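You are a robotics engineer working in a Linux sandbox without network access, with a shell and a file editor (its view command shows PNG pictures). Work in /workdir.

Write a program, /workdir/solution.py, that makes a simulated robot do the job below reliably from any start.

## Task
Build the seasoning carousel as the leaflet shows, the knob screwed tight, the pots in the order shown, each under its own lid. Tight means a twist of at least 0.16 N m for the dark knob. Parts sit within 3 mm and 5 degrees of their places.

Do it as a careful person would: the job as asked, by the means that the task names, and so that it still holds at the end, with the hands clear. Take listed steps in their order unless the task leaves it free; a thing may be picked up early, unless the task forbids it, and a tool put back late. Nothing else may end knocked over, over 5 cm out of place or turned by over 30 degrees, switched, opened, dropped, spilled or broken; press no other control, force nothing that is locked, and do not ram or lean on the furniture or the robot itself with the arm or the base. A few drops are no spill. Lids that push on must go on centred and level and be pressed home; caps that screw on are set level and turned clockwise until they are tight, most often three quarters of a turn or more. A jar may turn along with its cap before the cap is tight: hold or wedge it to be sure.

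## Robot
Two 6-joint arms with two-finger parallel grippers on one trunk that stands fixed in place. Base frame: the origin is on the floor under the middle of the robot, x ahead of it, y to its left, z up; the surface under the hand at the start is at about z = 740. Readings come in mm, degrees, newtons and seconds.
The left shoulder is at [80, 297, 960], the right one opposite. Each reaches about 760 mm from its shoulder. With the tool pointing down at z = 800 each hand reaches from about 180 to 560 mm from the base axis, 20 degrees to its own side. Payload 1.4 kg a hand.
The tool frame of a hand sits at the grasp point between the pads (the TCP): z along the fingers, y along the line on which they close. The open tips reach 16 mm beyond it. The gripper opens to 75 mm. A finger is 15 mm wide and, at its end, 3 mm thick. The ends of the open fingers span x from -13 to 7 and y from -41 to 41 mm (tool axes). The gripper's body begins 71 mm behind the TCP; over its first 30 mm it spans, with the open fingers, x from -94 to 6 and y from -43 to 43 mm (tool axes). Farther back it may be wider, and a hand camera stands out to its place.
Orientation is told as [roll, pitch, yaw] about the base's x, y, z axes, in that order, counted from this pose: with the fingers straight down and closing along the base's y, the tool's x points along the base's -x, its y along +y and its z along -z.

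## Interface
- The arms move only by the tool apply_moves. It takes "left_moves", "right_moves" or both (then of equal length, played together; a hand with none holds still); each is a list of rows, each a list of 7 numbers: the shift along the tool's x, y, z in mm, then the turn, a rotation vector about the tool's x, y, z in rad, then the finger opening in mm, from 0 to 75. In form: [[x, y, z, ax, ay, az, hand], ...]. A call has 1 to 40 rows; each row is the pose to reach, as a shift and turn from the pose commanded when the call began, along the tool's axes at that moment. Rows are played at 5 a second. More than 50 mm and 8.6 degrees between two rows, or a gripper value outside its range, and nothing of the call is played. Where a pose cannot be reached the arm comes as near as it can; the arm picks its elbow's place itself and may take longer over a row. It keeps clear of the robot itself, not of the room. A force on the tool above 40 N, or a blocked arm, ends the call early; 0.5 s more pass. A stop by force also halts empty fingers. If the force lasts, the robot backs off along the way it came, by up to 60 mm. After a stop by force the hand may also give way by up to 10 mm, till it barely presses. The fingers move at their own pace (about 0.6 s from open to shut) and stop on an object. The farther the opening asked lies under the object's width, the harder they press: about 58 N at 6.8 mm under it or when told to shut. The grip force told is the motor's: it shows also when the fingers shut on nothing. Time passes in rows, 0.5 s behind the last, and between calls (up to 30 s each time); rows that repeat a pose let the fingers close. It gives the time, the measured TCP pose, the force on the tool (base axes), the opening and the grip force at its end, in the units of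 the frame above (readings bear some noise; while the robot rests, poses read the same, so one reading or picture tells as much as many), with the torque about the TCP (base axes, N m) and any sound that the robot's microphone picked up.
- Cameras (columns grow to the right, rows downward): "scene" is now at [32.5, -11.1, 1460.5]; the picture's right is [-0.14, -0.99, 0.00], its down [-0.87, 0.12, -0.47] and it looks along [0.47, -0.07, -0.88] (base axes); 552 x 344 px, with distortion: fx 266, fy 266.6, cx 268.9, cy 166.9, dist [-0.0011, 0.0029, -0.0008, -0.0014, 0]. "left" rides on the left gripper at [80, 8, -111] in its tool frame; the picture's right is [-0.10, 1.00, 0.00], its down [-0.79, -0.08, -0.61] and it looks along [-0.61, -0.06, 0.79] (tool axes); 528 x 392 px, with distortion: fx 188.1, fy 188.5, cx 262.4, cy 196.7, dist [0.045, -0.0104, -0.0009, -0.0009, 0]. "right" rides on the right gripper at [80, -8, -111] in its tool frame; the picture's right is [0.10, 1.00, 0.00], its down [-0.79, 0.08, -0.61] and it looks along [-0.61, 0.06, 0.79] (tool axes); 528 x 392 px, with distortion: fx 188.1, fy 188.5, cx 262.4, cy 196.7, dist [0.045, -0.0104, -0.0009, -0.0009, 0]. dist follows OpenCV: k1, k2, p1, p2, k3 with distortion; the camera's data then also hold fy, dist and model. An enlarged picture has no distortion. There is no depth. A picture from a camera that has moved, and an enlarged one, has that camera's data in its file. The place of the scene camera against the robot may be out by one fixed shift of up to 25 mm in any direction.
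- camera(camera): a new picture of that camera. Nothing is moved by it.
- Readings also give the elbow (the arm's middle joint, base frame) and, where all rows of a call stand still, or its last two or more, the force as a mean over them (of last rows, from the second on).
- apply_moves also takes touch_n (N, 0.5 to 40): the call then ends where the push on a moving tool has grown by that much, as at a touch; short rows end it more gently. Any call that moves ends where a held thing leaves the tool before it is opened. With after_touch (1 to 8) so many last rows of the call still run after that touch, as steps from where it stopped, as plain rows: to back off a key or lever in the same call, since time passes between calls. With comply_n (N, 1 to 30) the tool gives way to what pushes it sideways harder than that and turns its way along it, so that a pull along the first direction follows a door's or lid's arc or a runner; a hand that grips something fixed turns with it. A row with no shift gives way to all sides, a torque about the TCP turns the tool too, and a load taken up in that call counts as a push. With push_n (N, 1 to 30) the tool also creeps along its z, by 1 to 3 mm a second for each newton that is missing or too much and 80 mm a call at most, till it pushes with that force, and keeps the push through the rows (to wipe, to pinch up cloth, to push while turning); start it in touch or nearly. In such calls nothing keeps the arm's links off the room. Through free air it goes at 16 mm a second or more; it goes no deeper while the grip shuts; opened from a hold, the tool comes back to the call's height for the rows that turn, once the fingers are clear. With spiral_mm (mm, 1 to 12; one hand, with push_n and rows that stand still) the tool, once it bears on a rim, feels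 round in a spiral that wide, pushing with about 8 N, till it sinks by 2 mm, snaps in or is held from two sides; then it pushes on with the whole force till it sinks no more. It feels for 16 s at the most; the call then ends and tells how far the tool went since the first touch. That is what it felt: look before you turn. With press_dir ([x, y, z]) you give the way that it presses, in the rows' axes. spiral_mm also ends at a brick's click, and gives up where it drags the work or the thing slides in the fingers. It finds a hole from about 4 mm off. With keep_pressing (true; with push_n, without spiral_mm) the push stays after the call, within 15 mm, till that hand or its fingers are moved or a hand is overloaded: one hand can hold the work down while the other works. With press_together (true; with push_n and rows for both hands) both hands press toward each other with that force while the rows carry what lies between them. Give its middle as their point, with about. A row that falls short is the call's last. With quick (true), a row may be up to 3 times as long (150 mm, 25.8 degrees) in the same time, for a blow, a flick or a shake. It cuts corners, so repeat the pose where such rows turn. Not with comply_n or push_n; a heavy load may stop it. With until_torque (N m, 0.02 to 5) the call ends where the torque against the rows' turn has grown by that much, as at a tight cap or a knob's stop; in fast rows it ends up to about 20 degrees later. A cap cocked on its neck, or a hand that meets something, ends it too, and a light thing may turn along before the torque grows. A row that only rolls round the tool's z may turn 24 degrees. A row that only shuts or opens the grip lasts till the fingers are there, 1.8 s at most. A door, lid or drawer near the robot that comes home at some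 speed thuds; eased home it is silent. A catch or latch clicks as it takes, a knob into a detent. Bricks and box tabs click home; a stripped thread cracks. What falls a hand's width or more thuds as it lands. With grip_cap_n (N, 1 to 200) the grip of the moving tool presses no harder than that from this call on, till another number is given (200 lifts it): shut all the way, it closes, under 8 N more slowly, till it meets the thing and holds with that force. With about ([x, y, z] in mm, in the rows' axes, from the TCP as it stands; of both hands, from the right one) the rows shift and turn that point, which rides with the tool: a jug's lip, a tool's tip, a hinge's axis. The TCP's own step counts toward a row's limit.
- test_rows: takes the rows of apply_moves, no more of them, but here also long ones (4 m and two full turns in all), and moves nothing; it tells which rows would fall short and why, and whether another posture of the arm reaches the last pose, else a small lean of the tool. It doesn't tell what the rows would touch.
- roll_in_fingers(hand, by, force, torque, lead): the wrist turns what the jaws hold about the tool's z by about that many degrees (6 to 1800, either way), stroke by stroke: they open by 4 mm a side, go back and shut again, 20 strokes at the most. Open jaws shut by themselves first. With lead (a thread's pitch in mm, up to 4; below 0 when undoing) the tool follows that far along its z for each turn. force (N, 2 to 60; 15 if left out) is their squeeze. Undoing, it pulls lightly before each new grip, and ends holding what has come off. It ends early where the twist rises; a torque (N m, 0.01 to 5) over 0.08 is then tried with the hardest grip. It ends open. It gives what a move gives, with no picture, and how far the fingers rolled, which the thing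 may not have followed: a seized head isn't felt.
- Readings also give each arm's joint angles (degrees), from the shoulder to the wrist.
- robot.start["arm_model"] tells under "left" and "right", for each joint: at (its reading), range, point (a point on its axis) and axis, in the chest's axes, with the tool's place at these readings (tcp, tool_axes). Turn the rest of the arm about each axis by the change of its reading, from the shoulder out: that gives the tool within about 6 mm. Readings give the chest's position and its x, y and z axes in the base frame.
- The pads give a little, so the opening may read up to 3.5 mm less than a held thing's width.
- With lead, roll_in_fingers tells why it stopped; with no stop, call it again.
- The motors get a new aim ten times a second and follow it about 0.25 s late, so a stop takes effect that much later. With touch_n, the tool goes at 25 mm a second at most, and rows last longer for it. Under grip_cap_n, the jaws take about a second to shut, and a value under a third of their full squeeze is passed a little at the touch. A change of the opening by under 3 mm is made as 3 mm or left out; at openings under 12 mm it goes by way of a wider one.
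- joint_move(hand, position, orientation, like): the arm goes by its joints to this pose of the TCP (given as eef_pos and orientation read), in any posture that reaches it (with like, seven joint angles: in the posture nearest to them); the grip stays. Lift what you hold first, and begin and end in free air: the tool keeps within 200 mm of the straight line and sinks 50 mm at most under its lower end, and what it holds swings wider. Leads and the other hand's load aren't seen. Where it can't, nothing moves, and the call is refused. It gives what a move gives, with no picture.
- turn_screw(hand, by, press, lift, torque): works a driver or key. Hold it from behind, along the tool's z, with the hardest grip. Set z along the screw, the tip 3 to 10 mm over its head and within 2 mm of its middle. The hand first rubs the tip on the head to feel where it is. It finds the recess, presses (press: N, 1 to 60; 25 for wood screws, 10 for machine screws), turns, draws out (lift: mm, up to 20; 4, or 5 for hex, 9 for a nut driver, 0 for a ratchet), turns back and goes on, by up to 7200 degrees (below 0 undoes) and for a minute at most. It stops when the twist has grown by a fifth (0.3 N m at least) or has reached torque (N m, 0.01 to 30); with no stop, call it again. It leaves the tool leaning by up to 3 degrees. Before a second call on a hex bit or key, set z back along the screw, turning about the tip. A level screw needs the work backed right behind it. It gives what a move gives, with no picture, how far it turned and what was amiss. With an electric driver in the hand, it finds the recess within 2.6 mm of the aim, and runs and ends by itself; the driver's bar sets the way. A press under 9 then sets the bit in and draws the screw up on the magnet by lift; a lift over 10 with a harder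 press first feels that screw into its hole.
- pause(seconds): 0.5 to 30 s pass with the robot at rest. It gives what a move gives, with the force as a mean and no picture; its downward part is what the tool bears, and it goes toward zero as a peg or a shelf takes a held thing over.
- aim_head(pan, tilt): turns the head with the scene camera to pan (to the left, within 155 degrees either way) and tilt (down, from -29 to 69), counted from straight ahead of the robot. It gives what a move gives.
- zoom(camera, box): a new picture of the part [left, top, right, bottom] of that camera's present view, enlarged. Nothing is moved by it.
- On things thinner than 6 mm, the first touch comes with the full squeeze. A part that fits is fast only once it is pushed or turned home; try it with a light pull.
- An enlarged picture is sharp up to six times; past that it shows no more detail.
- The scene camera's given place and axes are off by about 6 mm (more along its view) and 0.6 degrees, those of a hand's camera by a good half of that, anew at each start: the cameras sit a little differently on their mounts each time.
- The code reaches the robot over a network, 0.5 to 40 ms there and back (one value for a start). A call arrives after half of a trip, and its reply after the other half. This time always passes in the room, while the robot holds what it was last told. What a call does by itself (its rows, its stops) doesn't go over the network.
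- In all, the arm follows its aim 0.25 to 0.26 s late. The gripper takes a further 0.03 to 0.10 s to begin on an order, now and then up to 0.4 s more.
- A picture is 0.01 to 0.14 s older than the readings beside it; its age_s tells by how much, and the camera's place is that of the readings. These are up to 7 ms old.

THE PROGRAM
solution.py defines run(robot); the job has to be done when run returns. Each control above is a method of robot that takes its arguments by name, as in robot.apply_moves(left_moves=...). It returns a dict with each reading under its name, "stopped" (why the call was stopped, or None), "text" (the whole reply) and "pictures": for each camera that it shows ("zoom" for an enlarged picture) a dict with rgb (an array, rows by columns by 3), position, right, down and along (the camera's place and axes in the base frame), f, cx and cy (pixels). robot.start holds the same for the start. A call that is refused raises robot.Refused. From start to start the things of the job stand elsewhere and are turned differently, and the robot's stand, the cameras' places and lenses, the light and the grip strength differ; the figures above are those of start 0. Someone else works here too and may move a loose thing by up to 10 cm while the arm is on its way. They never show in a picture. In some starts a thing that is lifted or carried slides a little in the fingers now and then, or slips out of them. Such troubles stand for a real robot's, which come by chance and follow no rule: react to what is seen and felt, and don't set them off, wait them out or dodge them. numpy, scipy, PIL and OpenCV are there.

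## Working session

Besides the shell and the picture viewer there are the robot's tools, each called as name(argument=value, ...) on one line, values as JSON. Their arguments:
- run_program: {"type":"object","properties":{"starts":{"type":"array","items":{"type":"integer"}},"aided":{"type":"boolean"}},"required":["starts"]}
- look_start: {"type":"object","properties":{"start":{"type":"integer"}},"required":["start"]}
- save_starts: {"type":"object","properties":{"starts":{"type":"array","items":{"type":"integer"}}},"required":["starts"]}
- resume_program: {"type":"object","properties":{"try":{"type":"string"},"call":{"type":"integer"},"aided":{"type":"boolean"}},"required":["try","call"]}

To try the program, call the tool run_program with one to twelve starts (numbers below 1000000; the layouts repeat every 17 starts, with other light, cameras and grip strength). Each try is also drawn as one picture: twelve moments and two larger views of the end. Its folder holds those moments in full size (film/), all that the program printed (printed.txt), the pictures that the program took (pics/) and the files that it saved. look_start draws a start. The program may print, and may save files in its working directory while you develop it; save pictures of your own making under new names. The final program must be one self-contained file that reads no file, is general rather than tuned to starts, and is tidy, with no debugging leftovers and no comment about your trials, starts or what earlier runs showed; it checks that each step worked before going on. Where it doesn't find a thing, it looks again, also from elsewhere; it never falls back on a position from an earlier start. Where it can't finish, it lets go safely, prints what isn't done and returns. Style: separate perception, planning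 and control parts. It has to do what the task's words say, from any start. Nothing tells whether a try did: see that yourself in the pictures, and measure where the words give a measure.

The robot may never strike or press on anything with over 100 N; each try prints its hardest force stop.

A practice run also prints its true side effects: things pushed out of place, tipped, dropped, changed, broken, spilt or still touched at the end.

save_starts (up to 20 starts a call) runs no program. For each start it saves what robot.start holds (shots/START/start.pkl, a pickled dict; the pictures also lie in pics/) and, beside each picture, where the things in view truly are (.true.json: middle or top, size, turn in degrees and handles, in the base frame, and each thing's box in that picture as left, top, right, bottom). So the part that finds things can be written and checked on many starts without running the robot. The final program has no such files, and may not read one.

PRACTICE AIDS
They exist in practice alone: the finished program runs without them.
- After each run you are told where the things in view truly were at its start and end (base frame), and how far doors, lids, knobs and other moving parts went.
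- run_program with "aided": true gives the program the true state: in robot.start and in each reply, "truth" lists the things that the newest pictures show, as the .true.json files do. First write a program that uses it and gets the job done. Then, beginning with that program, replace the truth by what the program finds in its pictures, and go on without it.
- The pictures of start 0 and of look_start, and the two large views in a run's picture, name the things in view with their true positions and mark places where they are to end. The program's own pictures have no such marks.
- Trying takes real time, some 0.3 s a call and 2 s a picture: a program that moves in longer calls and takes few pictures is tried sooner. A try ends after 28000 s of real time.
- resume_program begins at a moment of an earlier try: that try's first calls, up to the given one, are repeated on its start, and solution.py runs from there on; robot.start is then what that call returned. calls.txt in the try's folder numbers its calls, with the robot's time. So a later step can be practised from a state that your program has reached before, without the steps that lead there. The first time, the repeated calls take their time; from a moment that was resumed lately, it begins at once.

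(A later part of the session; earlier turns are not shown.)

```bash
cd /workdir; cat src/a_geometry.py; sed -n 262,275p src/e_plan.py
```

```text
"""Builds the seasoning carousel: bush, cage, balls, platter, knob, pots and lids.

The file has five parts: geometry, perception, planning, control and the job.
Lengths are in mm, angles in rad unless a name says otherwise; poses are 4x4 matrices.
"""
import collections
import contextlib
import functools
import itertools

import cv2
import numpy as np

# =====================================================================================
# Geometry: rigid motions and the shapes of the parts and of the hand
# =====================================================================================

DEG = np.pi / 180
UP = np.array([0.0, 0.0, 1.0])
TOOL_DOWN = np.diag([-1.0, 1.0, -1.0])
HANDS = ("left", "right")
TABLE = 740.0


def rotation(vector):
    return cv2.Rodrigues(np.asarray(vector, float).reshape(3))[0]


def rotation_vector(matrix):
    skew = 0.5 * np.array([matrix[2, 1] - matrix[1, 2], matrix[0, 2] - matrix[2, 0],
                           matrix[1, 0] - matrix[0, 1]])
    sine, cosine = np.linalg.norm(skew), 0.5 * (np.trace(matrix) - 1)
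    if cosine < -0.9:
        return cv2.Rodrigues(np.ascontiguousarray(matrix))[0].ravel()
    return skew * (np.arctan2(sine, cosine) / sine if sine > 1e-9 else 1.0)


def pose(position=(0, 0, 0), axes=None):
    result = np.eye(4)
    result[:3, 3] = position
    if axes is not None:
        u, _, vt = np.linalg.svd(axes)
        result[:3, :3] = u @ vt
    return result


def upright(position, yaw=0.0):
    return pose(position, rotation(UP * yaw))


def inverse(a):
    result = np.eye(4)
    result[:3, :3] = a[:3, :3].T
    result[:3, 3] = -a[:3, :3].T @ a[:3, 3]
    return result


def apply(a, points):
    return np.asarray(points, float) @ a[:3, :3].T + a[:3, 3]


def shifted(a, shift):
    """The pose moved by a shift along the room's axes."""
    result = a.copy()
    result[:3, 3] += shift
    return result


def turned(a, vector, pivot):
    """The pose turned about a point by a rotation vector along the room's axes."""
    turn = rotation(vector)
    return pose(pivot + turn @ (a[:3, 3] - pivot), turn @ a[:3, :3])


def nudged(a, twist):
    """The pose changed by a small shift and turn along its own axes."""
    return a @ pose(twist[:3], rotation(twist[3:]))


def twist_between(a, b):
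    step = inverse(a) @ b
    return np.r_[step[:3, 3], rotation_vector(step[:3, :3])]


def blend(a, b, share):
    return nudged(a, twist_between(a, b) * share)


def unit(vectors):
    return vectors / (np.linalg.norm(vectors, axis=-1, keepdims=True) + 1e-12)


def wrap(angle, period=2 * np.pi):
    return (angle + period / 2) % period - period / 2


def yaw_of(a):
    return np.arctan2(a[1, 0], a[0, 0])


def tilt_of(a):
    return np.arccos(np.clip(a[2, 2], -1, 1))


def read_pose(reply, hand):
    roll, pitch, yaw = np.radians(reply[f"{hand}_orientation"])
    return pose(reply[f"{hand}_eef_pos"],
                rotation([0, 0, yaw]) @ rotation([0, pitch, 0]) @ rotation([roll, 0, 0]) @ TOOL_DOWN)


def orientation_of(tool):
    m = tool[:3, :3] @ TOOL_DOWN
    return np.degrees([np.arctan2(m[2, 1], m[2, 2]), -np.arcsin(m[2, 0]), np.arctan2(m[1, 0], m[0, 0])]).tolist()


def camera_pose(picture):
    return pose(picture["position"], np.c_[picture["right"], picture["down"], picture["along"]])


def ring(radius, count, first=0.0):
    angles = first + np.arange(count) * 2 * np.pi / count
    return radius * np.c_[np.cos(angles), np.sin(angles)]


def leaning(azimuth, lean):
    """Tool axes with level jaws and the fingers tipped from straight down toward an azimuth."""
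    return rotation(UP * azimuth) @ rotation([0, -lean, 0]) @ TOOL_DOWN


class Shape:
    """A part, with its origin in the middle of its foot.

    tubes (x, y, inner radius, outer radius, bottom, top), a sphere or a slab (half length,
    half width, height) make up its volume. circles (x, y, radius, z), walls (x, y, radius,
    bottom, top) and lines (two ends) are the edges that show. It looks the same again after
    a turn by its period.
    """

    def __init__(self, tubes=(), circles=(), walls=(), lines=(), sphere=0.0, slab=None, period=None):
        def centred(rows, width):
            return np.array([(0,) * (width - len(row)) + tuple(row) for row in rows],
                            float).reshape(-1, width)
        self.tubes, self.circles, self.walls = centred(tubes, 6), centred(circles, 4), centred(walls, 5)
        self.lines = np.array(lines, float).reshape(-1, 2, 3)
        self.sphere, self.slab, self.period = sphere, slab, period
        self.radius = max([sphere, *self.tubes[:, 3], *np.linalg.norm(self.lines[..., :2], axis=2).ravel()])
        self.height = max([2 * sphere, *self.tubes[:, 5], *self.lines[..., 2].ravel()])

    def hides(self, points, eye, slack=0.5):
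        """Which points (in the part's frame) the part hides from an eye."""
        x, y, inner, outer, bottom, top = self.tubes.T[:, :, None]
        ray = eye - points
        rise = np.where(np.abs(ray[:, 2]) < 1e-6, 1e-6, ray[:, 2])
        a, b = (bottom + slack - points[:, 2]) / rise, (top - slack - points[:, 2]) / rise
        enter, leave = np.clip(np.minimum(a, b), 0, 1), np.clip(np.maximum(a, b), 0, 1)
        px, py, dx, dy = points[:, 0] - x, points[:, 1] - y, ray[:, 0], ray[:, 1]
        nearest = np.clip(-(px * dx + py * dy) / (dx * dx + dy * dy + 1e-9), enter, leave)
        least, first, last = (np.hypot(px + dx * t, py + dy * t) for t in (nearest, enter, leave))
        hit = (leave > enter) & (least < outer - slack) & (np.maximum(first, last) > inner + slack * (inner > 0))
        return hit.any(axis=0)

    def outline(self, eye, step):
        """Points and directions of the edges that show from an eye, about a step apart."""
        points, directions = [], []
        if self.sphere:
            middle = UP * self.sphere
            distance = max(np.linalg.norm(eye - middle), 1.5 * self.sphere)
            toward = unit(eye - middle)
            side = unit(np.cross(toward, [0.3, 1.0, 0.1]))
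            plane = np.array([side, np.cross(toward, side)])
            around = ring(1, int(np.clip(2 * np.pi * self.sphere / step, 14, 48)))
            sine = self.sphere / distance
            return (middle + self.sphere * (toward * sine + np.sqrt(1 - sine ** 2) * around @ plane),
                    around[:, ::-1] * [-1, 1] @ plane)
        for x, y, radius, z in self.circles:
            around = ring(1, int(np.clip(2 * np.pi * radius / step, 8, 72)))
            points.append(np.c_[around * radius + (x, y), np.full(len(around), z)])
            directions.append(np.c_[-around[:, 1], around[:, 0], np.zeros(len(around))])
        for x, y, radius, bottom, top in self.walls:
            distance = np.hypot(eye[0] - x, eye[1] - y)
            if distance < 1.1 * radius:
                continue
            heights = np.linspace(bottom, top, int(np.clip((top - bottom) / step, 2, 20)) + 2)[1:-1]
            for side in (-1, 1):
                angle = np.arctan2(eye[1] - y, eye[0] - x) + side * np.arccos(radius / distance)
                foot = (x + radius * np.cos(angle), y + radius * np.sin(angle), 0)
                points.append(foot + heights[:, None] * UP)
                directions.append(np.tile(UP * side, (len(heights), 1)))
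        for start, end in self.lines:
            count = int(np.clip(np.linalg.norm(end - start) / step, 1, 30))
            points.append(start + (np.arange(count)[:, None] + 0.5) / count * (end - start))
            directions.append(np.tile(unit(end - start), (count, 1)))
        points, directions = np.vstack(points), np.vstack(directions)
        shows = ~self.hides(points, eye)
        return points[shows], directions[shows]

    def distance(self, points):
        """How far points (in the part's frame) are outside the part; below zero inside it."""
        if self.sphere:
            return np.linalg.norm(points - UP * self.sphere, axis=-1) - self.sphere
        if self.slab:
            beyond = np.abs(points) - self.slab
            return np.linalg.norm(np.maximum(beyond, 0), axis=-1) + np.minimum(beyond.max(axis=-1), 0)
        result = np.inf
        for x, y, inner, outer, bottom, top in self.tubes:
            radius = np.hypot(points[..., 0] - x, points[..., 1] - y)
            across = np.maximum(radius - outer, inner - radius) if inner > 15 else radius - outer
            along = np.maximum(points[..., 2] - top, bottom - points[..., 2])
            outside = np.hypot(np.maximum(across, 0), np.maximum(along, 0))
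            result = np.minimum(result, outside + np.minimum(np.maximum(across, along), 0))
        return result

    def top(self, points, reach):
        """The part's greatest height within reach of each of some points on its foot plane."""
        result = np.full(len(points), -np.inf)
        if self.sphere:
            result[np.hypot(points[:, 0], points[:, 1]) < self.sphere + reach] = self.height
        if self.slab:
            result[(np.abs(points[:, :2]) < np.add(self.slab[:2], reach)).all(axis=1)] = self.slab[2]
        for x, y, inner, outer, _, top in self.tubes:
            radius = np.hypot(points[:, 0] - x, points[:, 1] - y)
            result = np.where((radius < outer + reach) & (radius >= inner - reach), np.maximum(result, top), result)
        return result


HOLES = ring(58.0, 8)
POCKETS = ring(66.0, 4, np.pi / 4)
DIMPLES = np.array([(x, y) for x in (-23, 23) for y in (-63, -21, 21, 63)], float)
TRAY_CORNERS = np.array([(45, 85, 8), (-45, 85, 8), (-45, -85, 8), (45, -85, 8)], float)
SHAPES = {
    "tray": Shape(slab=tuple(TRAY_CORNERS[0]), lines=list(zip(TRAY_CORNERS, np.roll(TRAY_CORNERS, 1, axis=0))),
                  circles=[(x, y, 8.3, 8) for x, y in DIMPLES], period=np.pi),
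    "base": Shape(tubes=[(0, 85, 0, 12), (79, 85, 0, 17), (0, 6, 0, 69), (0, 4, 0, 85)],
                  circles=[(85, 0), (84.3, 17), (79, 16.7), (50, 12), (66, 12)],
                  walls=[(85, 0, 16), (6, 14, 68)]),
    "bush": Shape(tubes=[(0, 16, 0, 5), (6.3, 10, 0, 52)],
                  circles=[(16, 0), (16, 5), (8.8, 53), (6.1, 53)], walls=[(10, 5, 51)]),
    "cage": Shape(tubes=[(0, 46, 0, 7), (0, 75, 0, 6), (70, 75, 0, 7), (10.35, 16, 0, 23)],
                  circles=[(75, 0), (75, 7), (16, 23), (10.2, 23)] + [(x, y, 10.4, 5.6) for x, y in HOLES],
                  walls=[(16, 7, 23)], period=np.pi / 4),
    "ball": Shape(tubes=[(0, 8.5, 3, 17)], sphere=10.0),
    "platter": Shape(tubes=[(0, 105, 0, 6), (102, 105, 0, 9), (10.4, 21, 0, 32)]
                     + [(x, y, 24.4, 27, 0, 12.3) for x, y in POCKETS],
                     circles=[(104.3, 0.3), (105, 9), (102, 9), (21, 32), (10.2, 32), (20.8, 6)]
                     + [(x, y, r, z) for x, y in POCKETS for r, z in ((24.65, 10.8), (26.35, 12.4), (27.1, 6))],
                     walls=[(21, 6, 32)], period=np.pi / 2),
    "knob": Shape(tubes=[(0, 14.5, 0, 30), (0, 10, 0, 34)],
                  circles=[(14.5, 0), (14.5, 30), (9, 34)], walls=[(14.5, 0, 30)]),
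    "pot": Shape(tubes=[(0, 22.4, 0, 4), (20.1, 22.4, 0, 42)],
                 circles=[(22.4, 0), (22.4, 42), (20.1, 42)], walls=[(22.4, 0, 42)]),
    "lid": Shape(tubes=[(0, 19.5, 0, 8), (0, 24, 7, 9), (0, 15, 7, 12), (0, 7.4, 0, 27.5)],
                 circles=[(24, 8.3), (6.3, 27.7)], walls=[(7.4, 14, 26)]),
}

CAMERA_SIDE = {"left": 8.0, "right": -8.0}
# One finger, as (x, distance from its pad, z) along the tool's axes: its corners, and the edges that its camera sees.
FINGER = np.array([(7, 0, 16), (7, 3, 16), (-7, 0, 16), (-7, 3, 16), (7, 8, -11), (-29, 0, -11), (-29, 7, -11),
                   (-50, 0, -32), (-50, 15, -32), (7, 25, -50), (7, 0, -62), (7, 27, -62), (-50, 0, -62),
                   (-50, 27, -62)], float)
FINGER_EDGES = np.array([[(6.8, 2.8, 15.7), (6.8, 7.6, -11.4)], [(6.8, 7.6, -11.4), (6.8, 17.4, -35)],
                         [(6.8, 0.9, 15.7), (6.8, 1.6, 15.7)], [(6.8, 1.6, 15.7), (6.8, 2.4, 15.7)],
                         [(6.8, 0, 15.7), (-5.5, -0.1, 14.8)], [(-12, 0.1, 8.8), (-38, 1.3, -22.3)]])
FINGER_HEEL = np.array([(x, y, z) for x, z in ((-50, -32), (-94, -53), (-94, -62), (-50, -62))
                        for y in (0, 27)], float)


def box_corners(xs, ys, zs):
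    return np.array(list(itertools.product(xs, ys, zs)), float)


def hand_pieces(hand, opening):
    """Convex pieces of the hand, each as its corners along the tool's axes; the camera comes last."""
    pieces = [piece * [1, side, 1] + [0, side * opening / 2, 0]
              for side in (-1, 1) for piece in (FINGER, FINGER_HEEL)]
    pieces.append(box_corners((-94, 6), (-46, 46), (-60, -85)))
    pieces.append(np.array([(x - 44, y, z) for x, y in ring(33, 8) for z in (-85, -170)]))
    side = CAMERA_SIDE[hand]
    pieces.append(box_corners((-15, 78), (side - 8, side + 8), (-114, -124)))
    pieces.append(np.array([(x, side + y, z) for x, z in ((87, -102), (103, -119), (89, -133), (73, -117))
                            for y in (-17, 17)], float))
    return pieces


def spins(axis, angles):
    """Rotation matrices about one axis, for an array of angles."""
    cross = np.cross(np.eye(3), axis)
    angles = np.asarray(angles)[..., None, None]
    return np.eye(3) + np.sin(angles) * cross + (1 - np.cos(angles)) * (cross @ cross)


def angle_about(axis, start, end):
    """The angle about an axis that takes one direction to another."""
    return np.arctan2(np.cross(start, end) @ axis, (start * end).sum(axis=-1) - (start @ axis) * (end @ axis))


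class Kinematics:
    """An arm with a yaw joint, three parallel pitch joints, a wrist yaw and a roll.

    Joint angles and poses may come in arrays of any shape.
    """

    LEAST_BEND = 12 * DEG

    def __init__(self, model, chest):
        self.used = [k for k, axis in enumerate(model["axis"]) if np.any(axis)]
        self.rest = np.radians(model["at"])[self.used]
        self.limits = np.radians(model["range"])[self.used]
        self.points = apply(chest, np.array(model["point"])[self.used])
        self.axes = unit(np.array(model["axis"])[self.used]) @ chest[:3, :3].T
        self.tool = chest @ pose(model["tcp"], np.transpose(model["tool_axes"]))
        self.wrist = self.points[5] + self.axes[5] * ((self.points[4] - self.points[5]) @ self.axes[5])
        self.upper_arm, self.forearm = np.diff(self.points[1:4], axis=0)
        self.straight = self.rest[2] - angle_about(self.axes[1], self.upper_arm, self.forearm)

    def links(self, joints):
        """How each link has moved from its place at rest."""
        result, motion = [], np.eye(4)
        for k, (point, axis) in enumerate(zip(self.points, self.axes)):
            step = np.zeros(joints.shape[:-1] + (4, 4))
            step[..., :3, :3] = spins(axis, joints[..., k] - self.rest[k])
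            step[..., :3, 3] = point - step[..., :3, :3] @ point
            step[..., 3, 3] = 1
            motion = motion @ step
            result.append(motion)
        return np.stack(result, axis=-3)

    def forward(self, joints):
        return self.links(joints)[..., 5, :, :] @ self.tool

    def skeleton(self, joints):
        """A point on each joint's axis, and these axes."""
        links = self.links(joints)
        turns = links[..., :3, :3]
        return (turns @ self.points[..., None])[..., 0] + links[..., :3, 3], (turns @ self.axes[..., None])[..., 0]

    def jacobian(self, joints, point=(0, 0, 0)):
        """How a point of the tool shifts and turns, along the room's axes, with each joint."""
        points, axes = self.skeleton(joints)
        return np.vstack([np.cross(axes, apply(self.forward(joints), point) - points).T, axes.T])

    def solve(self, tool):
        """Joint angles with the elbow up; for a pose out of reach the elbow comes out straight."""
        def moved(turn, vectors):
            return (turn @ vectors[..., None])[..., 0]
        axes, hub = self.axes, self.points[0]
        motion = tool @ inverse(self.tool)
        wrist = motion[..., :3, :3] @ self.wrist + motion[..., :3, 3] - hub
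        yaw = angle_about(axes[0], np.cross(axes[1], UP), wrist)
        back = spins(axes[0], -yaw)
        turn, wrist = back @ motion[..., :3, :3], moved(back, wrist) + hub
        side = np.sign(np.cross(axes[1], axes[5]) @ axes[4])
        pitch = angle_about(axes[1], axes[4], side * np.cross(axes[1], turn @ axes[5]))
        turn = spins(axes[1], -pitch) @ turn
        swing = angle_about(axes[4], axes[5], turn @ axes[5])
        roll = angle_about(axes[5], axes[4], spins(axes[4], -swing) @ turn @ axes[4])
        span = wrist - spins(axes[1], pitch) @ (self.wrist - self.points[3]) - self.points[1]
        a, b = np.linalg.norm(self.upper_arm), np.linalg.norm(self.forearm)
        bend = np.arccos(np.clip(((span * span).sum(axis=-1) - a * a - b * b) / (2 * a * b), -1, 1))
        elbow = self.straight + bend - self.rest[2]
        shoulder = angle_about(axes[1], self.upper_arm + spins(axes[1], elbow) @ self.forearm, span)
        return self.rest + np.stack([yaw, shoulder, elbow, wrap(pitch - shoulder - elbow), swing, roll], axis=-1)

    def read(self, reply, hand):
        """The joint angles that best agree with both their own readings and that of the tool's pose."""
        joints, told = np.radians(reply[f"{hand}_joint angles"])[self.used], read_pose(reply, hand)
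        tool = self.forward(joints)
        misfit = np.r_[told[:3, 3] - tool[:3, 3], rotation_vector(told[:3, :3] @ tool[:3, :3].T), np.zeros(6)]
        noise = np.r_[[0.28] * 3, [0.05 * DEG] * 9]
        effect = np.vstack([self.jacobian(joints), np.eye(6)])
        return joints + np.linalg.lstsq(effect / noise[:, None], misfit / noise, rcond=None)[0]

    def bend(self, joints):
        return joints[..., 2] - self.straight

    def slack(self, joints):
        """How far the nearest joint is from its end; the elbow gains little reach as it comes straight."""
        room = np.minimum(joints - self.limits[:, 0], self.limits[:, 1] - joints).min(axis=-1)
        return np.minimum(room, 0.65 * (self.bend(joints) - self.LEAST_BEND))
    points = (cloud @ tools[:, :3, :3].transpose(0, 2, 1) + tools[:, None, :3, 3]).reshape(-1, 3)
    ground = np.full(len(points), TABLE + floor)
    for body in things:
        if body is not arm.held:
            ground = np.maximum(ground, body.summit(points, side))
    lifts = (ground + over - points[:, 2]).reshape(len(tools), -1).max(axis=1)
    least = places[:, 2] + np.maximum(lifts, platform_lift(arm, cloud, arm.model.joints(tools)[0], 15))
    along = np.r_[0, np.cumsum(np.linalg.norm(np.diff(places[:, :2], axis=0), axis=1) + 1.0)]
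    apart = np.abs(along[:, None] - along)
    heights = (least - 1.2 * apart).max(axis=1)
    tools[:, 2, 3] = np.maximum(heights, (places[:, 2] + lifts - 0.15 * apart).max(axis=1))
    heights = np.where(arm.model.joints(tools)[1] > 2 * DEG, tools[:, 2, 3], heights)
    tools[:, 2, 3] = np.minimum(np.maximum.accumulate(heights), np.maximum.accumulate(heights[::-1])[::-1])
    return np.vstack([straight(start, tools[0]), tools, straight(tools[-1], goal)])
```

```bash
cd /workdir; cat src/b_fit.py; cat build.py; cat dev/hooks.py; cat dev/ed.py
```

```text
# =====================================================================================
# Perception: pictures, edge fitting, finding the parts and reading the leaflet
# =====================================================================================

class Body:
    """Something with a pose, given against a parent or the room, and how loosely that is known."""

    def __init__(self, local, parent=None, name="", kind=None, colour=None):
        self.local, self.parent, self.name, self.kind, self.colour = local, parent, name, kind, colour
        self.shape = SHAPES.get(kind)

    @property
    def pose(self):
        return self.local if self.parent is None else self.parent.pose @ self.local

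    @property
    def position(self):
        return self.pose[:3, 3]

    def lineage(self):
        return [self] + (self.parent.lineage() if self.parent else [])

    def attach(self, parent):
        self.local = self.pose if parent is None else inverse(parent.pose) @ self.pose
        self.parent = parent

    def summit(self, points, reach):
        """The body's greatest height within reach of the plumb lines through some points."""
        place, shape = self.pose, self.shape
        if shape.sphere:
            place = pose(apply(place, UP * shape.sphere) - UP * shape.sphere)
        if tilt_of(place) < 15 * DEG:
            return place[2, 3] + shape.top(apply(inverse(upright(place[:3, 3], yaw_of(place))), points), reach)
        middle, size = apply(place, UP * shape.height / 2), np.hypot(shape.radius, shape.height / 2)
        return np.where(np.linalg.norm(points[:, :2] - middle[:2], axis=1) < size + reach, middle[2] + size, -np.inf)


class View:
    """A picture, the body of the camera that took it, and the pixels that the robot covers."""

    def __init__(self, picture, camera):
        self.camera = camera
        self.image = picture["rgb"].astype(np.float32)
        self.height, self.width = self.image.shape[:2]
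        self.focal = np.array([picture["f"], picture.get("fy", picture["f"])], float)
        self.centre = np.array([picture["cx"], picture["cy"]], float)
        self.distortion = picture.get("dist")
        self.covered = np.zeros((self.height, self.width), np.uint8)
        if "blank" in picture:
            self.covered = cv2.dilate(picture["blank"].astype(np.uint8), np.ones((9, 9), np.uint8))
        self._edges = None

    def project(self, points):
        """Pixels of points given along the camera's axes."""
        xy = points[..., :2] / np.maximum(points[..., 2:], 5.0)
        if self.distortion is not None:
            k1, k2, p1, p2 = self.distortion[:4]
            x, y = np.clip(xy[..., 0], -4, 4), np.clip(xy[..., 1], -4, 4)
            r2 = np.minimum(x * x + y * y, 4.0)
            gain = 1 + k1 * r2 + k2 * r2 * r2
            xy = np.stack([x * gain + 2 * p1 * x * y + p2 * (r2 + 2 * x * x),
                           y * gain + p1 * (r2 + 2 * y * y) + 2 * p2 * x * y], axis=-1)
        return xy * self.focal + self.centre

    def pixels(self, points):
        """Pixels of points given in the room."""
        return self.project(apply(inverse(self.camera.pose), points))

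    def mm_per_pixel(self, point):
        return max(apply(inverse(self.camera.pose), point)[2], 20.0) / self.focal[0]

    def shows(self, pixels, margin=4):
        inside = ((pixels >= margin) & (pixels < (self.width - 1 - margin, self.height - 1 - margin))).all(axis=-1)
        column, row = np.moveaxis(np.where(inside[..., None], pixels + 0.5, 0).astype(int), -1, 0)
        return inside & (self.covered[row, column] == 0)

    def cover(self, corners, margin):
        """Marks the pixels of a convex piece of the robot, grown by a margin in mm."""
        local = apply(inverse(self.camera.pose), corners)
        if local[:, 2].max() < 10:
            return
        hull = cv2.convexHull(np.clip(self.project(local), -4000, 4000).astype(np.int32))
        grow = margin * self.focal[0] / max(np.median(local[:, 2]), 60.0)
        cv2.fillConvexPoly(self.covered, hull, 1)
        cv2.polylines(self.covered, [hull], True, 1, int(2 * grow) + 3)

    def sample(self, image, pixels):
        flat = pixels.reshape(-1, pixels.shape[-2], 2).astype(np.float32)
        values = [cv2.remap(image, flat[k:k + 30000], None, cv2.INTER_LINEAR, borderMode=cv2.BORDER_REPLICATE)
                  for k in range(0, len(flat), 30000)]
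        return np.concatenate(values).reshape(pixels.shape[:-1] + image.shape[2:])

    def match_edges(self, pixels, normals, reach):
        """Offset along each normal to the likeliest edge within reach, and that edge's contrast."""
        across = np.arange(-reach - 2, reach + 3)[None, :, None] * normals[:, None, :]
        tangents = normals[:, ::-1] * [-1, 1]
        profile = np.mean([self.sample(self.image, (pixels + k * tangents)[:, None, :] + across)
                           for k in (-2, -1, 0, 1, 2)], axis=0)
        slope = np.linalg.norm(profile[:, 2:] - profile[:, :-2], axis=2)
        contrast = slope[:, 1:-1] / (profile[:, 2:-2].mean(axis=2) + 15)
        peak = (slope[:, 1:-1] >= slope[:, :-2]) & (slope[:, 1:-1] > slope[:, 2:])
        offsets = np.arange(-reach, reach + 1)
        best = (np.minimum(contrast, 0.5) * peak * np.exp(-(offsets / reach) ** 2)).argmax(axis=1)
        index = np.arange(len(pixels))
        before, at, after = (slope[index, best + k] for k in range(3))
        fine = np.clip(0.5 * (before - after) / (before - 2 * at + after - 1e-6), -0.5, 0.5)
        return offsets[best] + fine, contrast[index, best] * peak[index, best]

    def edge_field(self):
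        """Per pixel: how edge-like it is, and its edge's normal as a doubled angle."""
        if self._edges is None:
            smooth = np.log(cv2.GaussianBlur(self.image, (0, 0), 1.1) + 12)
            gx, gy = cv2.Sobel(smooth, -1, 1, 0) / 8, cv2.Sobel(smooth, -1, 0, 1) / 8
            xx, yy, xy = (gx * gx).sum(axis=2), (gy * gy).sum(axis=2), (gx * gy).sum(axis=2)
            power = xx + yy
            gain = 1 / (power + 0.035 ** 2)
            field = np.dstack([(xx - yy) * gain, 2 * xy * gain]) * (self.covered == 0)[..., None]
            self._edges = cv2.GaussianBlur(field.astype(np.float32), (0, 0), 0.8)
        return self._edges


def visible_outline(view, body, others, spacing=5.0):
    """Points and directions (in the room) of a body's edges that the view should show."""
    place, eye = body.pose, view.camera.position
    middle = apply(place, UP * body.shape.height / 2)
    scale = view.mm_per_pixel(middle)
    reach = 1.6 * max(body.shape.radius, body.shape.height) / scale
    pixel = view.pixels(middle)
    if (pixel < -reach).any() or (pixel > np.array([view.width, view.height]) + reach).any():
        return np.zeros((0, 3)), np.zeros((0, 3))
    points, directions = body.shape.outline(apply(inverse(place), eye), spacing * scale)
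    points, directions = apply(place, points), directions @ place[:3, :3].T
    keep = view.shows(view.pixels(points)) & ((points - eye) @ view.camera.pose[:3, 2] > 20)
    sight = unit(middle - eye)
    for other in others:
        if other is body or not keep.any():
            continue
        offset = other.position - eye
        along = offset @ sight
        room = body.shape.radius + other.shape.radius + body.shape.height / 2 + other.shape.height
        if along < np.linalg.norm(middle - eye) + room and np.linalg.norm(offset - along * sight) < room:
            back = inverse(other.pose)
            keep &= ~other.shape.hides(apply(back, points), apply(back, eye))
    return points[keep], directions[keep]


class Fit:
    """Adjusts the poses of loose bodies till the edges of shapes lie on those in the pictures.

    loose maps each adjustable body to the spread of its pose: six standard deviations
    along its own axes, or a covariance. A body carries its children along.
    """

    def __init__(self, views, bodies, loose, occluders=None, reaches=(6, 4, 3, 2, 2)):
        self.views, self.loose = views, list(loose)
        self.roots = [np.diag(s) if np.ndim(s) == 1 else np.linalg.cholesky(s + 1e-12 * np.eye(6))
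                      for s in (np.asarray(loose[body], float) for body in self.loose)]
        self.start = [body.local.copy() for body in self.loose]
        self.state = np.zeros(6 * len(self.loose))
        self.covariance = np.eye(len(self.state))
        self.support, self.samples = {}, {}
        for reach in reaches:
            self._step(views, bodies, bodies if occluders is None else occluders, reach)

    def _rows(self, view, body, occluders, reach):
        points, directions = visible_outline(view, body, occluders)
        if len(points) < 4:
            return None
        pixels = view.pixels(points)
        normals = unit(view.pixels(points + 0.1 * directions) - pixels)[:, ::-1] * [1, -1]
        offsets, contrast = view.match_edges(pixels, normals, reach)
        pull = np.stack([((view.pixels(points + 0.1 * axis) - pixels) * normals).sum(axis=1) / 0.1
                         for axis in np.eye(3)], axis=1)
        jacobian = np.zeros((len(points), len(self.state)))
        for k, mover in enumerate(self.loose):
            sign = (mover in body.lineage()) - (mover in view.camera.lineage())
            if sign:
                place = mover.pose
                twist = np.c_[pull @ place[:3, :3], np.cross(points - place[:3, 3], pull) @ place[:3, :3]]
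                jacobian[:, 6 * k:6 * k + 6] = sign * twist @ self.roots[k]
        noise = np.hypot(0.9, 0.4 * np.linalg.norm(pull, axis=1))
        return jacobian, offsets, np.clip((contrast - 0.05) / 0.12, 0, 1), noise

    def _step(self, views, bodies, occluders, reach):
        found = [(body, rows) for view in views for body in bodies
                 for rows in [self._rows(view, body, occluders, reach)] if rows]
        self.support, self.samples = {}, {}
        if not found:
            return
        jacobian, offsets, trust, noise = (np.concatenate(column) for column in zip(*(rows for _, rows in found)))
        change, weights = np.zeros(len(self.state)), trust / noise ** 2
        for _ in range(4):
            information = jacobian.T @ (jacobian * weights[:, None]) + np.eye(len(self.state))
            change = np.linalg.solve(information, jacobian.T @ (weights * offsets) - self.state)
            misfit = offsets - jacobian @ change
            weights = trust / noise ** 2 / (1 + (misfit / (0.25 * reach + 0.3 * noise)) ** 2) ** 2
        self.state += change
        self.covariance = np.linalg.inv(information)
        for k, body in enumerate(self.loose):
            body.local = nudged(self.start[k], self.roots[k] @ self.state[6 * k:6 * k + 6])
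        agrees = (np.abs(misfit) < noise) * trust
        at = 0
        for body, rows in found:
            count = len(rows[1])
            self.samples[body] = self.samples.get(body, 0) + count
            self.support[body] = self.support.get(body, 0) + agrees[at:at + count].sum()
            at += count

    def agreement(self, *bodies):
        """The share of the bodies' edge points (all, if none is named) that lie on edges."""
        bodies = bodies or list(self.samples)
        total = sum(self.samples.get(body, 0) for body in bodies)
        return sum(self.support.get(body, 0) for body in bodies) / max(total, 12)

    def spread(self, body):
        """The covariance of a loose body's pose along its own axes."""
        k = self.loose.index(body)
        return self.roots[k] @ self.covariance[6 * k:6 * k + 6, 6 * k:6 * k + 6] @ self.roots[k].T

    def surprise(self, body):
        """By how many standard deviations a loose body was moved."""
        k = self.loose.index(body)
        return np.linalg.norm(self.state[6 * k:6 * k + 6])

    def undo(self):
        for body, start in zip(self.loose, self.start):
            body.local = start


def edge_scores(view, points, directions, motions):
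    """How well edge points fit the picture after each of some rigid motions (n x 4 x 4, in the room)."""
    seen = inverse(view.camera.pose) @ motions
    moved = np.einsum("nij,kj->nki", seen[:, :3, :3], points) + seen[:, None, :3, 3]
    pixels = view.project(moved)
    tangents = unit(view.project(moved + 0.1 * np.einsum("nij,kj->nki", seen[:, :3, :3], directions)) - pixels)
    field = view.sample(view.edge_field(), pixels)
    tx, ty = tangents[..., 0], tangents[..., 1]
    along = field[..., 0] * (ty * ty - tx * tx) - field[..., 1] * 2 * tx * ty
    shows = view.shows(pixels, 1)
    return (np.maximum(along, -0.1) * shows).sum(axis=1) / np.maximum(shows.sum(axis=1), 0.6 * len(points))
"""build.py [final] [stop=EXPR] [from=runs/X/c_NNNN.bin] [extra=file]"""
import sys,glob,base64
src=''.join(open(f).read() for f in sorted(glob.glob('/workdir/src/*.py')))
a=dict((x.split('=',1)+[1])[:2] for x in sys.argv[1:])
if 'final' in a: src=''.join(l for l in src.splitlines(True) if not l.rstrip().endswith('# dbg'))
else:
    src+=open('/workdir/dev/hooks.py').read()
    if 'stop' in a: src+='DEV.stop=lambda job: %s\n'%a['stop']
    if 'from' in a: src+='DEV.saved=%r\n'%base64.b64encode(open(a['from'],'rb').read())
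    if 'extra' in a: src+=open(a['extra']).read()
compile(src,'solution.py','exec');open('/workdir/solution.py','w').write(src);print(len(src.splitlines()),'lines')


# ---- dev hooks
import pickle, time, base64, zlib, traceback, io
np.set_printoptions(precision=2, suppress=True, linewidth=250)
class DEV: robot=None; n=0; log=None; stop=None; saved=None; calls=0; pics=0
class Counting:
    def __init__(s, robot): s._r=robot; s.start=robot.start; s.Refused=robot.Refused; s.t=robot.start.get('time_s',0)
    def __getattr__(s, n):
        f=getattr(s._r,n)
        def g(**k):
            r=f(**k); DEV.calls+=1; DEV.pics+=len(r.get('pictures') or {}); s.t=r.get('time_s',s.t)
            odd=[l for l in r.get('text','').split('\n') if n not in('camera','zoom') and not l.startswith(('left_','right_','chest','head pan','time_s','left joints allow','right joints allow','stopped'))]
            if odd: note('SOUND',odd)
            return r
        return g
def note(*a, level=1):
    line='%4d %6.1f '%(DEV.calls,DEV.robot.t)+' '.join(str(x) for x in a)
    DEV.log.write(('#  ' if level>1 else '')+line+'\n'); DEV.log.flush()
def record(*a):
    with open('moves.pkl','ab') as f: pickle.dump(a,f)
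def describe(R): return '%d/%d'%(round(np.arctan2(R[0,1],R[1,1])/-DEG),round(np.arcsin(-R[2,0])/DEG))
def show(v, bodies, name):
    scale=1.0 if name=='survey' else 1.5
    im=(255*(v.image/255.)**.7).astype(np.uint8)[...,::-1].copy()
    im[v.covered>0,0]=np.minimum(im[v.covered>0,0].astype(int)+40,255)
    im=cv2.resize(im,None,fx=scale,fy=scale,interpolation=cv2.INTER_CUBIC)
    for b in bodies:
        P,_=visible_outline(v,b,bodies,4)
        for x,y in v.pixels(P): cv2.circle(im,(int(((x+.5)*scale-.5)*16),int(((y+.5)*scale-.5)*16)),13,(255,0,255),-1,cv2.LINE_AA,4)
    tag='%04d%s'%(DEV.calls,'' if v.camera.parent else 's')
    cv2.putText(im,tag,(5,18),0,.6,(0,255,255),2)
    cv2.imwrite('o_%s.jpg'%tag,im,[cv2.IMWRITE_JPEG_QUALITY,88])
CLASSES={}
class P(pickle.Pickler):
    def persistent_id(s,o):
        if o is DEV.robot: return 'robot'
        if isinstance(o,type) and globals().get(o.__name__) is o: return 'class:'+o.__name__
        if isinstance(o,Shape):
            for k,v in SHAPES.items():
                if v is o: return 'shape:'+k
    def reducer_override(s,o):
        if isinstance(o,View):
            d=dict(o.__dict__);d['image']=d['image'].astype(np.uint8) if s.images and d['image'] is not None else None;d['_edges']=None
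            if not s.images: d['covered']=None
            return (type(o).__new__ if False else object.__new__,(type(o),),d)
        return NotImplemented
class U(pickle.Unpickler):
    def persistent_load(s,p): return DEV.robot if p=='robot' else SHAPES[p[6:]] if p.startswith('shape:') else globals()[p[6:]]
def pack(o,images=False):
    f=io.BytesIO();p=P(f,4);p.images=images;p.dump(o);return zlib.compress(f.getvalue(),1)
def unpack(b): return U(io.BytesIO(zlib.decompress(b))).load()
def strip(job):
    for a in job.arms: a.reply={k:v for k,v in a.reply.items() if k not in('pictures','truth')}
def dump(job,arm,views,loose):
    strip(job);open('d_%04d.bin'%DEV.calls,'wb').write(pack((job,arm,views,loose),True))
def checkpoint(job):
    strip(job);open('c_%04d.bin'%DEV.calls,'wb').write(pack((job,DEV.calls)));note('checkpoint',level=2)
    if DEV.stop and DEV.stop(job): raise SystemExit
_run=run
def run(robot):
    DEV.robot=Counting(robot);DEV.log=open('log.txt','w');t=time.process_time()
    try:
        if DEV.saved:
            job,DEV.calls=unpack(base64.b64decode(DEV.saved));DEV.job=job;job.build()
        else: _run(DEV.robot)
    except SystemExit: pass
    except Exception:
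        note(traceback.format_exc());print(traceback.format_exc()[-400:])
    print('calls',DEV.calls,'pics',DEV.pics,'cpu %.0f'%(time.process_time()-t))
def sub(f,a,b,n=1):
    f='/workdir/src/'+f if '/' not in f else f
    s=open(f).read(); assert s.count(a)>=1,(f,a); open(f,'w').write(s.replace(a,b) if n==0 else s.replace(a,b,n))
def cut(f,a,b,new):
    f='/workdir/src/'+f
    s=open(f).read(); i=s.index(a); j=s.index(b,i) if b else len(s); open(f,'w').write(s[:i]+new+s[j:])
```

```bash
cd /workdir; cat dev/t16.py; cat dev/sum.py; cat dev/lg.sh; cat dev/few.py; ls runs | tail -30
```

```text
from tools import *
note=lambda *a,**k:0
M={**pickle.load(open('dev/map_a.pkl','rb')),**pickle.load(open('dev/map_b.pkl','rb'))}
class FA:
    def __init__(s,st,h):
        s.hand=h;s.kinematics=Kinematics(st['arm_model'][h],pose(st['chest position'],np.transpose(st['chest axes'])));s.model=ArmModel(s.kinematics)
true=pickle.load(open('dev/truemaps.pkl','rb'))
def al(R): return '%d/%d'%(round(np.arctan2(R[0,1],R[1,1])/-DEG),round(np.arccos(-R[2,2])/DEG))+('r%d'%(np.arctan2(R[2,1],-R[2,0])/DEG))*int(abs(R[2,1])>.1)
for s in map(int,sys.argv[1:]):
    st=pickle.load(open(f'runs/{survey_run(s)}/log.pkl','rb'))[0];A=[FA(st,h) for h in HANDS]
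    T=true[s][0]@inverse(M[s][0]);T=upright([T[0,3]+T[0,2]*740,T[1,3]+T[1,2]*740,0],yaw_of(T))
    B={n:Body(T@p,name=n,kind=k) for n,k,c,p in M[s][1]};base=B['base'];base.local=upright(base.position)
    class W: things=list(B.values());ground=cv2.convexHull(np.array([b.position[:2] for b in B.values()],np.float32))
    t=time.time();line='%d base %s: '%(s,base.position[:2].round())
    def do(parts,seats):
        global line
        while parts:
            for k in range(3):
                m=Planner(A,W).next_move(parts,seats)
                if m is None: line+=' FAIL %s |'%parts[0].name;m=Move(0,0,parts[0],0,0,seats[0]);m.part.parent,m.part.local=m.seat.parent,m.seat.local;break
                bend=lambda pos,ax:(m.arm.model.joints(grasp_poses(m.part.kind,pos,ax))[0][2]-m.arm.kinematics.straight)/DEG
                b=bend(m.part.position,m.pick),bend(m.seat.position,m.put)
                if m.cost>3 or min(b)<36 or m.seat.parent is None: line+=' %s %s c%.1f %s>%s b%d>%d%s |'%(m.part.name,m.arm.hand[0],m.cost,al(m.pick),al(m.put),*b,'' if m.seat.parent else ' R')
                m.part.parent,m.part.local=m.seat.parent,m.seat.local
                if m.seat.parent: break
            parts.remove(m.part)
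            if m.seat in seats: seats.remove(m.seat)
    S=lambda k,p,par: Body(upright(p),par,kind=k)
    do([B['bush']],[S('bush',(0,0,12),base)]);do([B['cage']],[S('cage',(0,0,17),base)])
    do([b for b in B.values() if b.kind=='ball'],[S('ball',(x,y,-5),B['cage']) for x,y in HOLES])
    do([B['platter']],[S('platter',(0,0,32),base)]);do([B['knob']],[S('knob',(0,0,65),base)])
    for c,k in (('red',3),('green',0),('blue',1),('yellow',2)): do([B[c+' pot']],[S('pot',(*POCKETS[k],6),B['platter'])])
    for c in ('red','green','blue','yellow'): do([B[c+' lid']],[S('lid',(0,0,34),B[c+' pot'])])
    print(line,'%.0fs'%(time.time()-t),flush=True)
import sys,glob,re
for d in sorted(sum([glob.glob('/workdir/runs/%s*'%a) for a in sys.argv[1:]],[])):
    try: L=[l.rstrip() for l in open(d+'/log.txt') if not l.startswith('#')]
    except FileNotFoundError: continue
    print('==',d.split('/')[-1],L[-1][:11] if L else '',open(d+'/printed.txt').read().strip().replace('\n',' | ')[-200:])
    part=None;tries=0
    for l in L:
        t=l[12:]
        if t.startswith('MOVE'):
            part=' '.join(t.split(' cost')[0].split()[1:]);tries=0
            if float(t.split('cost ')[1].split()[0])>4: print('  ',l[:130])
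        m=re.match(r'lower to (\S+): (\S+)',t)
        if m and float(m[2])>max(float(m[1]),0)+4: print('  ',l[:100],part)
        if t.startswith(('TROUBLE','stopped','Traceback','SOUND')): print('  ',l[:150],'<',part)
        if t.startswith('survey') and "'" in t.split('{')[0]: print('  ',l[:150].split('{')[0])
        if t.startswith('knob z'): print('  ',l,[x[12:].split()[4] for x in L if x[12:].startswith('stroke')][-3:],len([x for x in L if x[12:].startswith('stroke')]))
#!/bin/bash
# lg.sh RUN from to [all]
awk -v a=$2 -v b=$3 -v all=$4 '{n=($1=="#")?$2:$1; if(n>=a&&n<=b&&(all||$1!="#")) print}' /workdir/runs/$1/log.txt | cut -c1-${W:-200}
Job.SETBACKS=5
020_start36
020_start37
020_start38
020_start39
021_start36
022_start36
023_start40
023_start41
023_start42
023_start43
024_start41
025_start43
026_start44
026_start45
026_start46
026_start47
026_start48
026_start58
027_start58
028_start58
029_start58
030_start16
031_start50
031_start51
031_start52
031_start53
031_start54
031_start75
032_start75
033_start75
```

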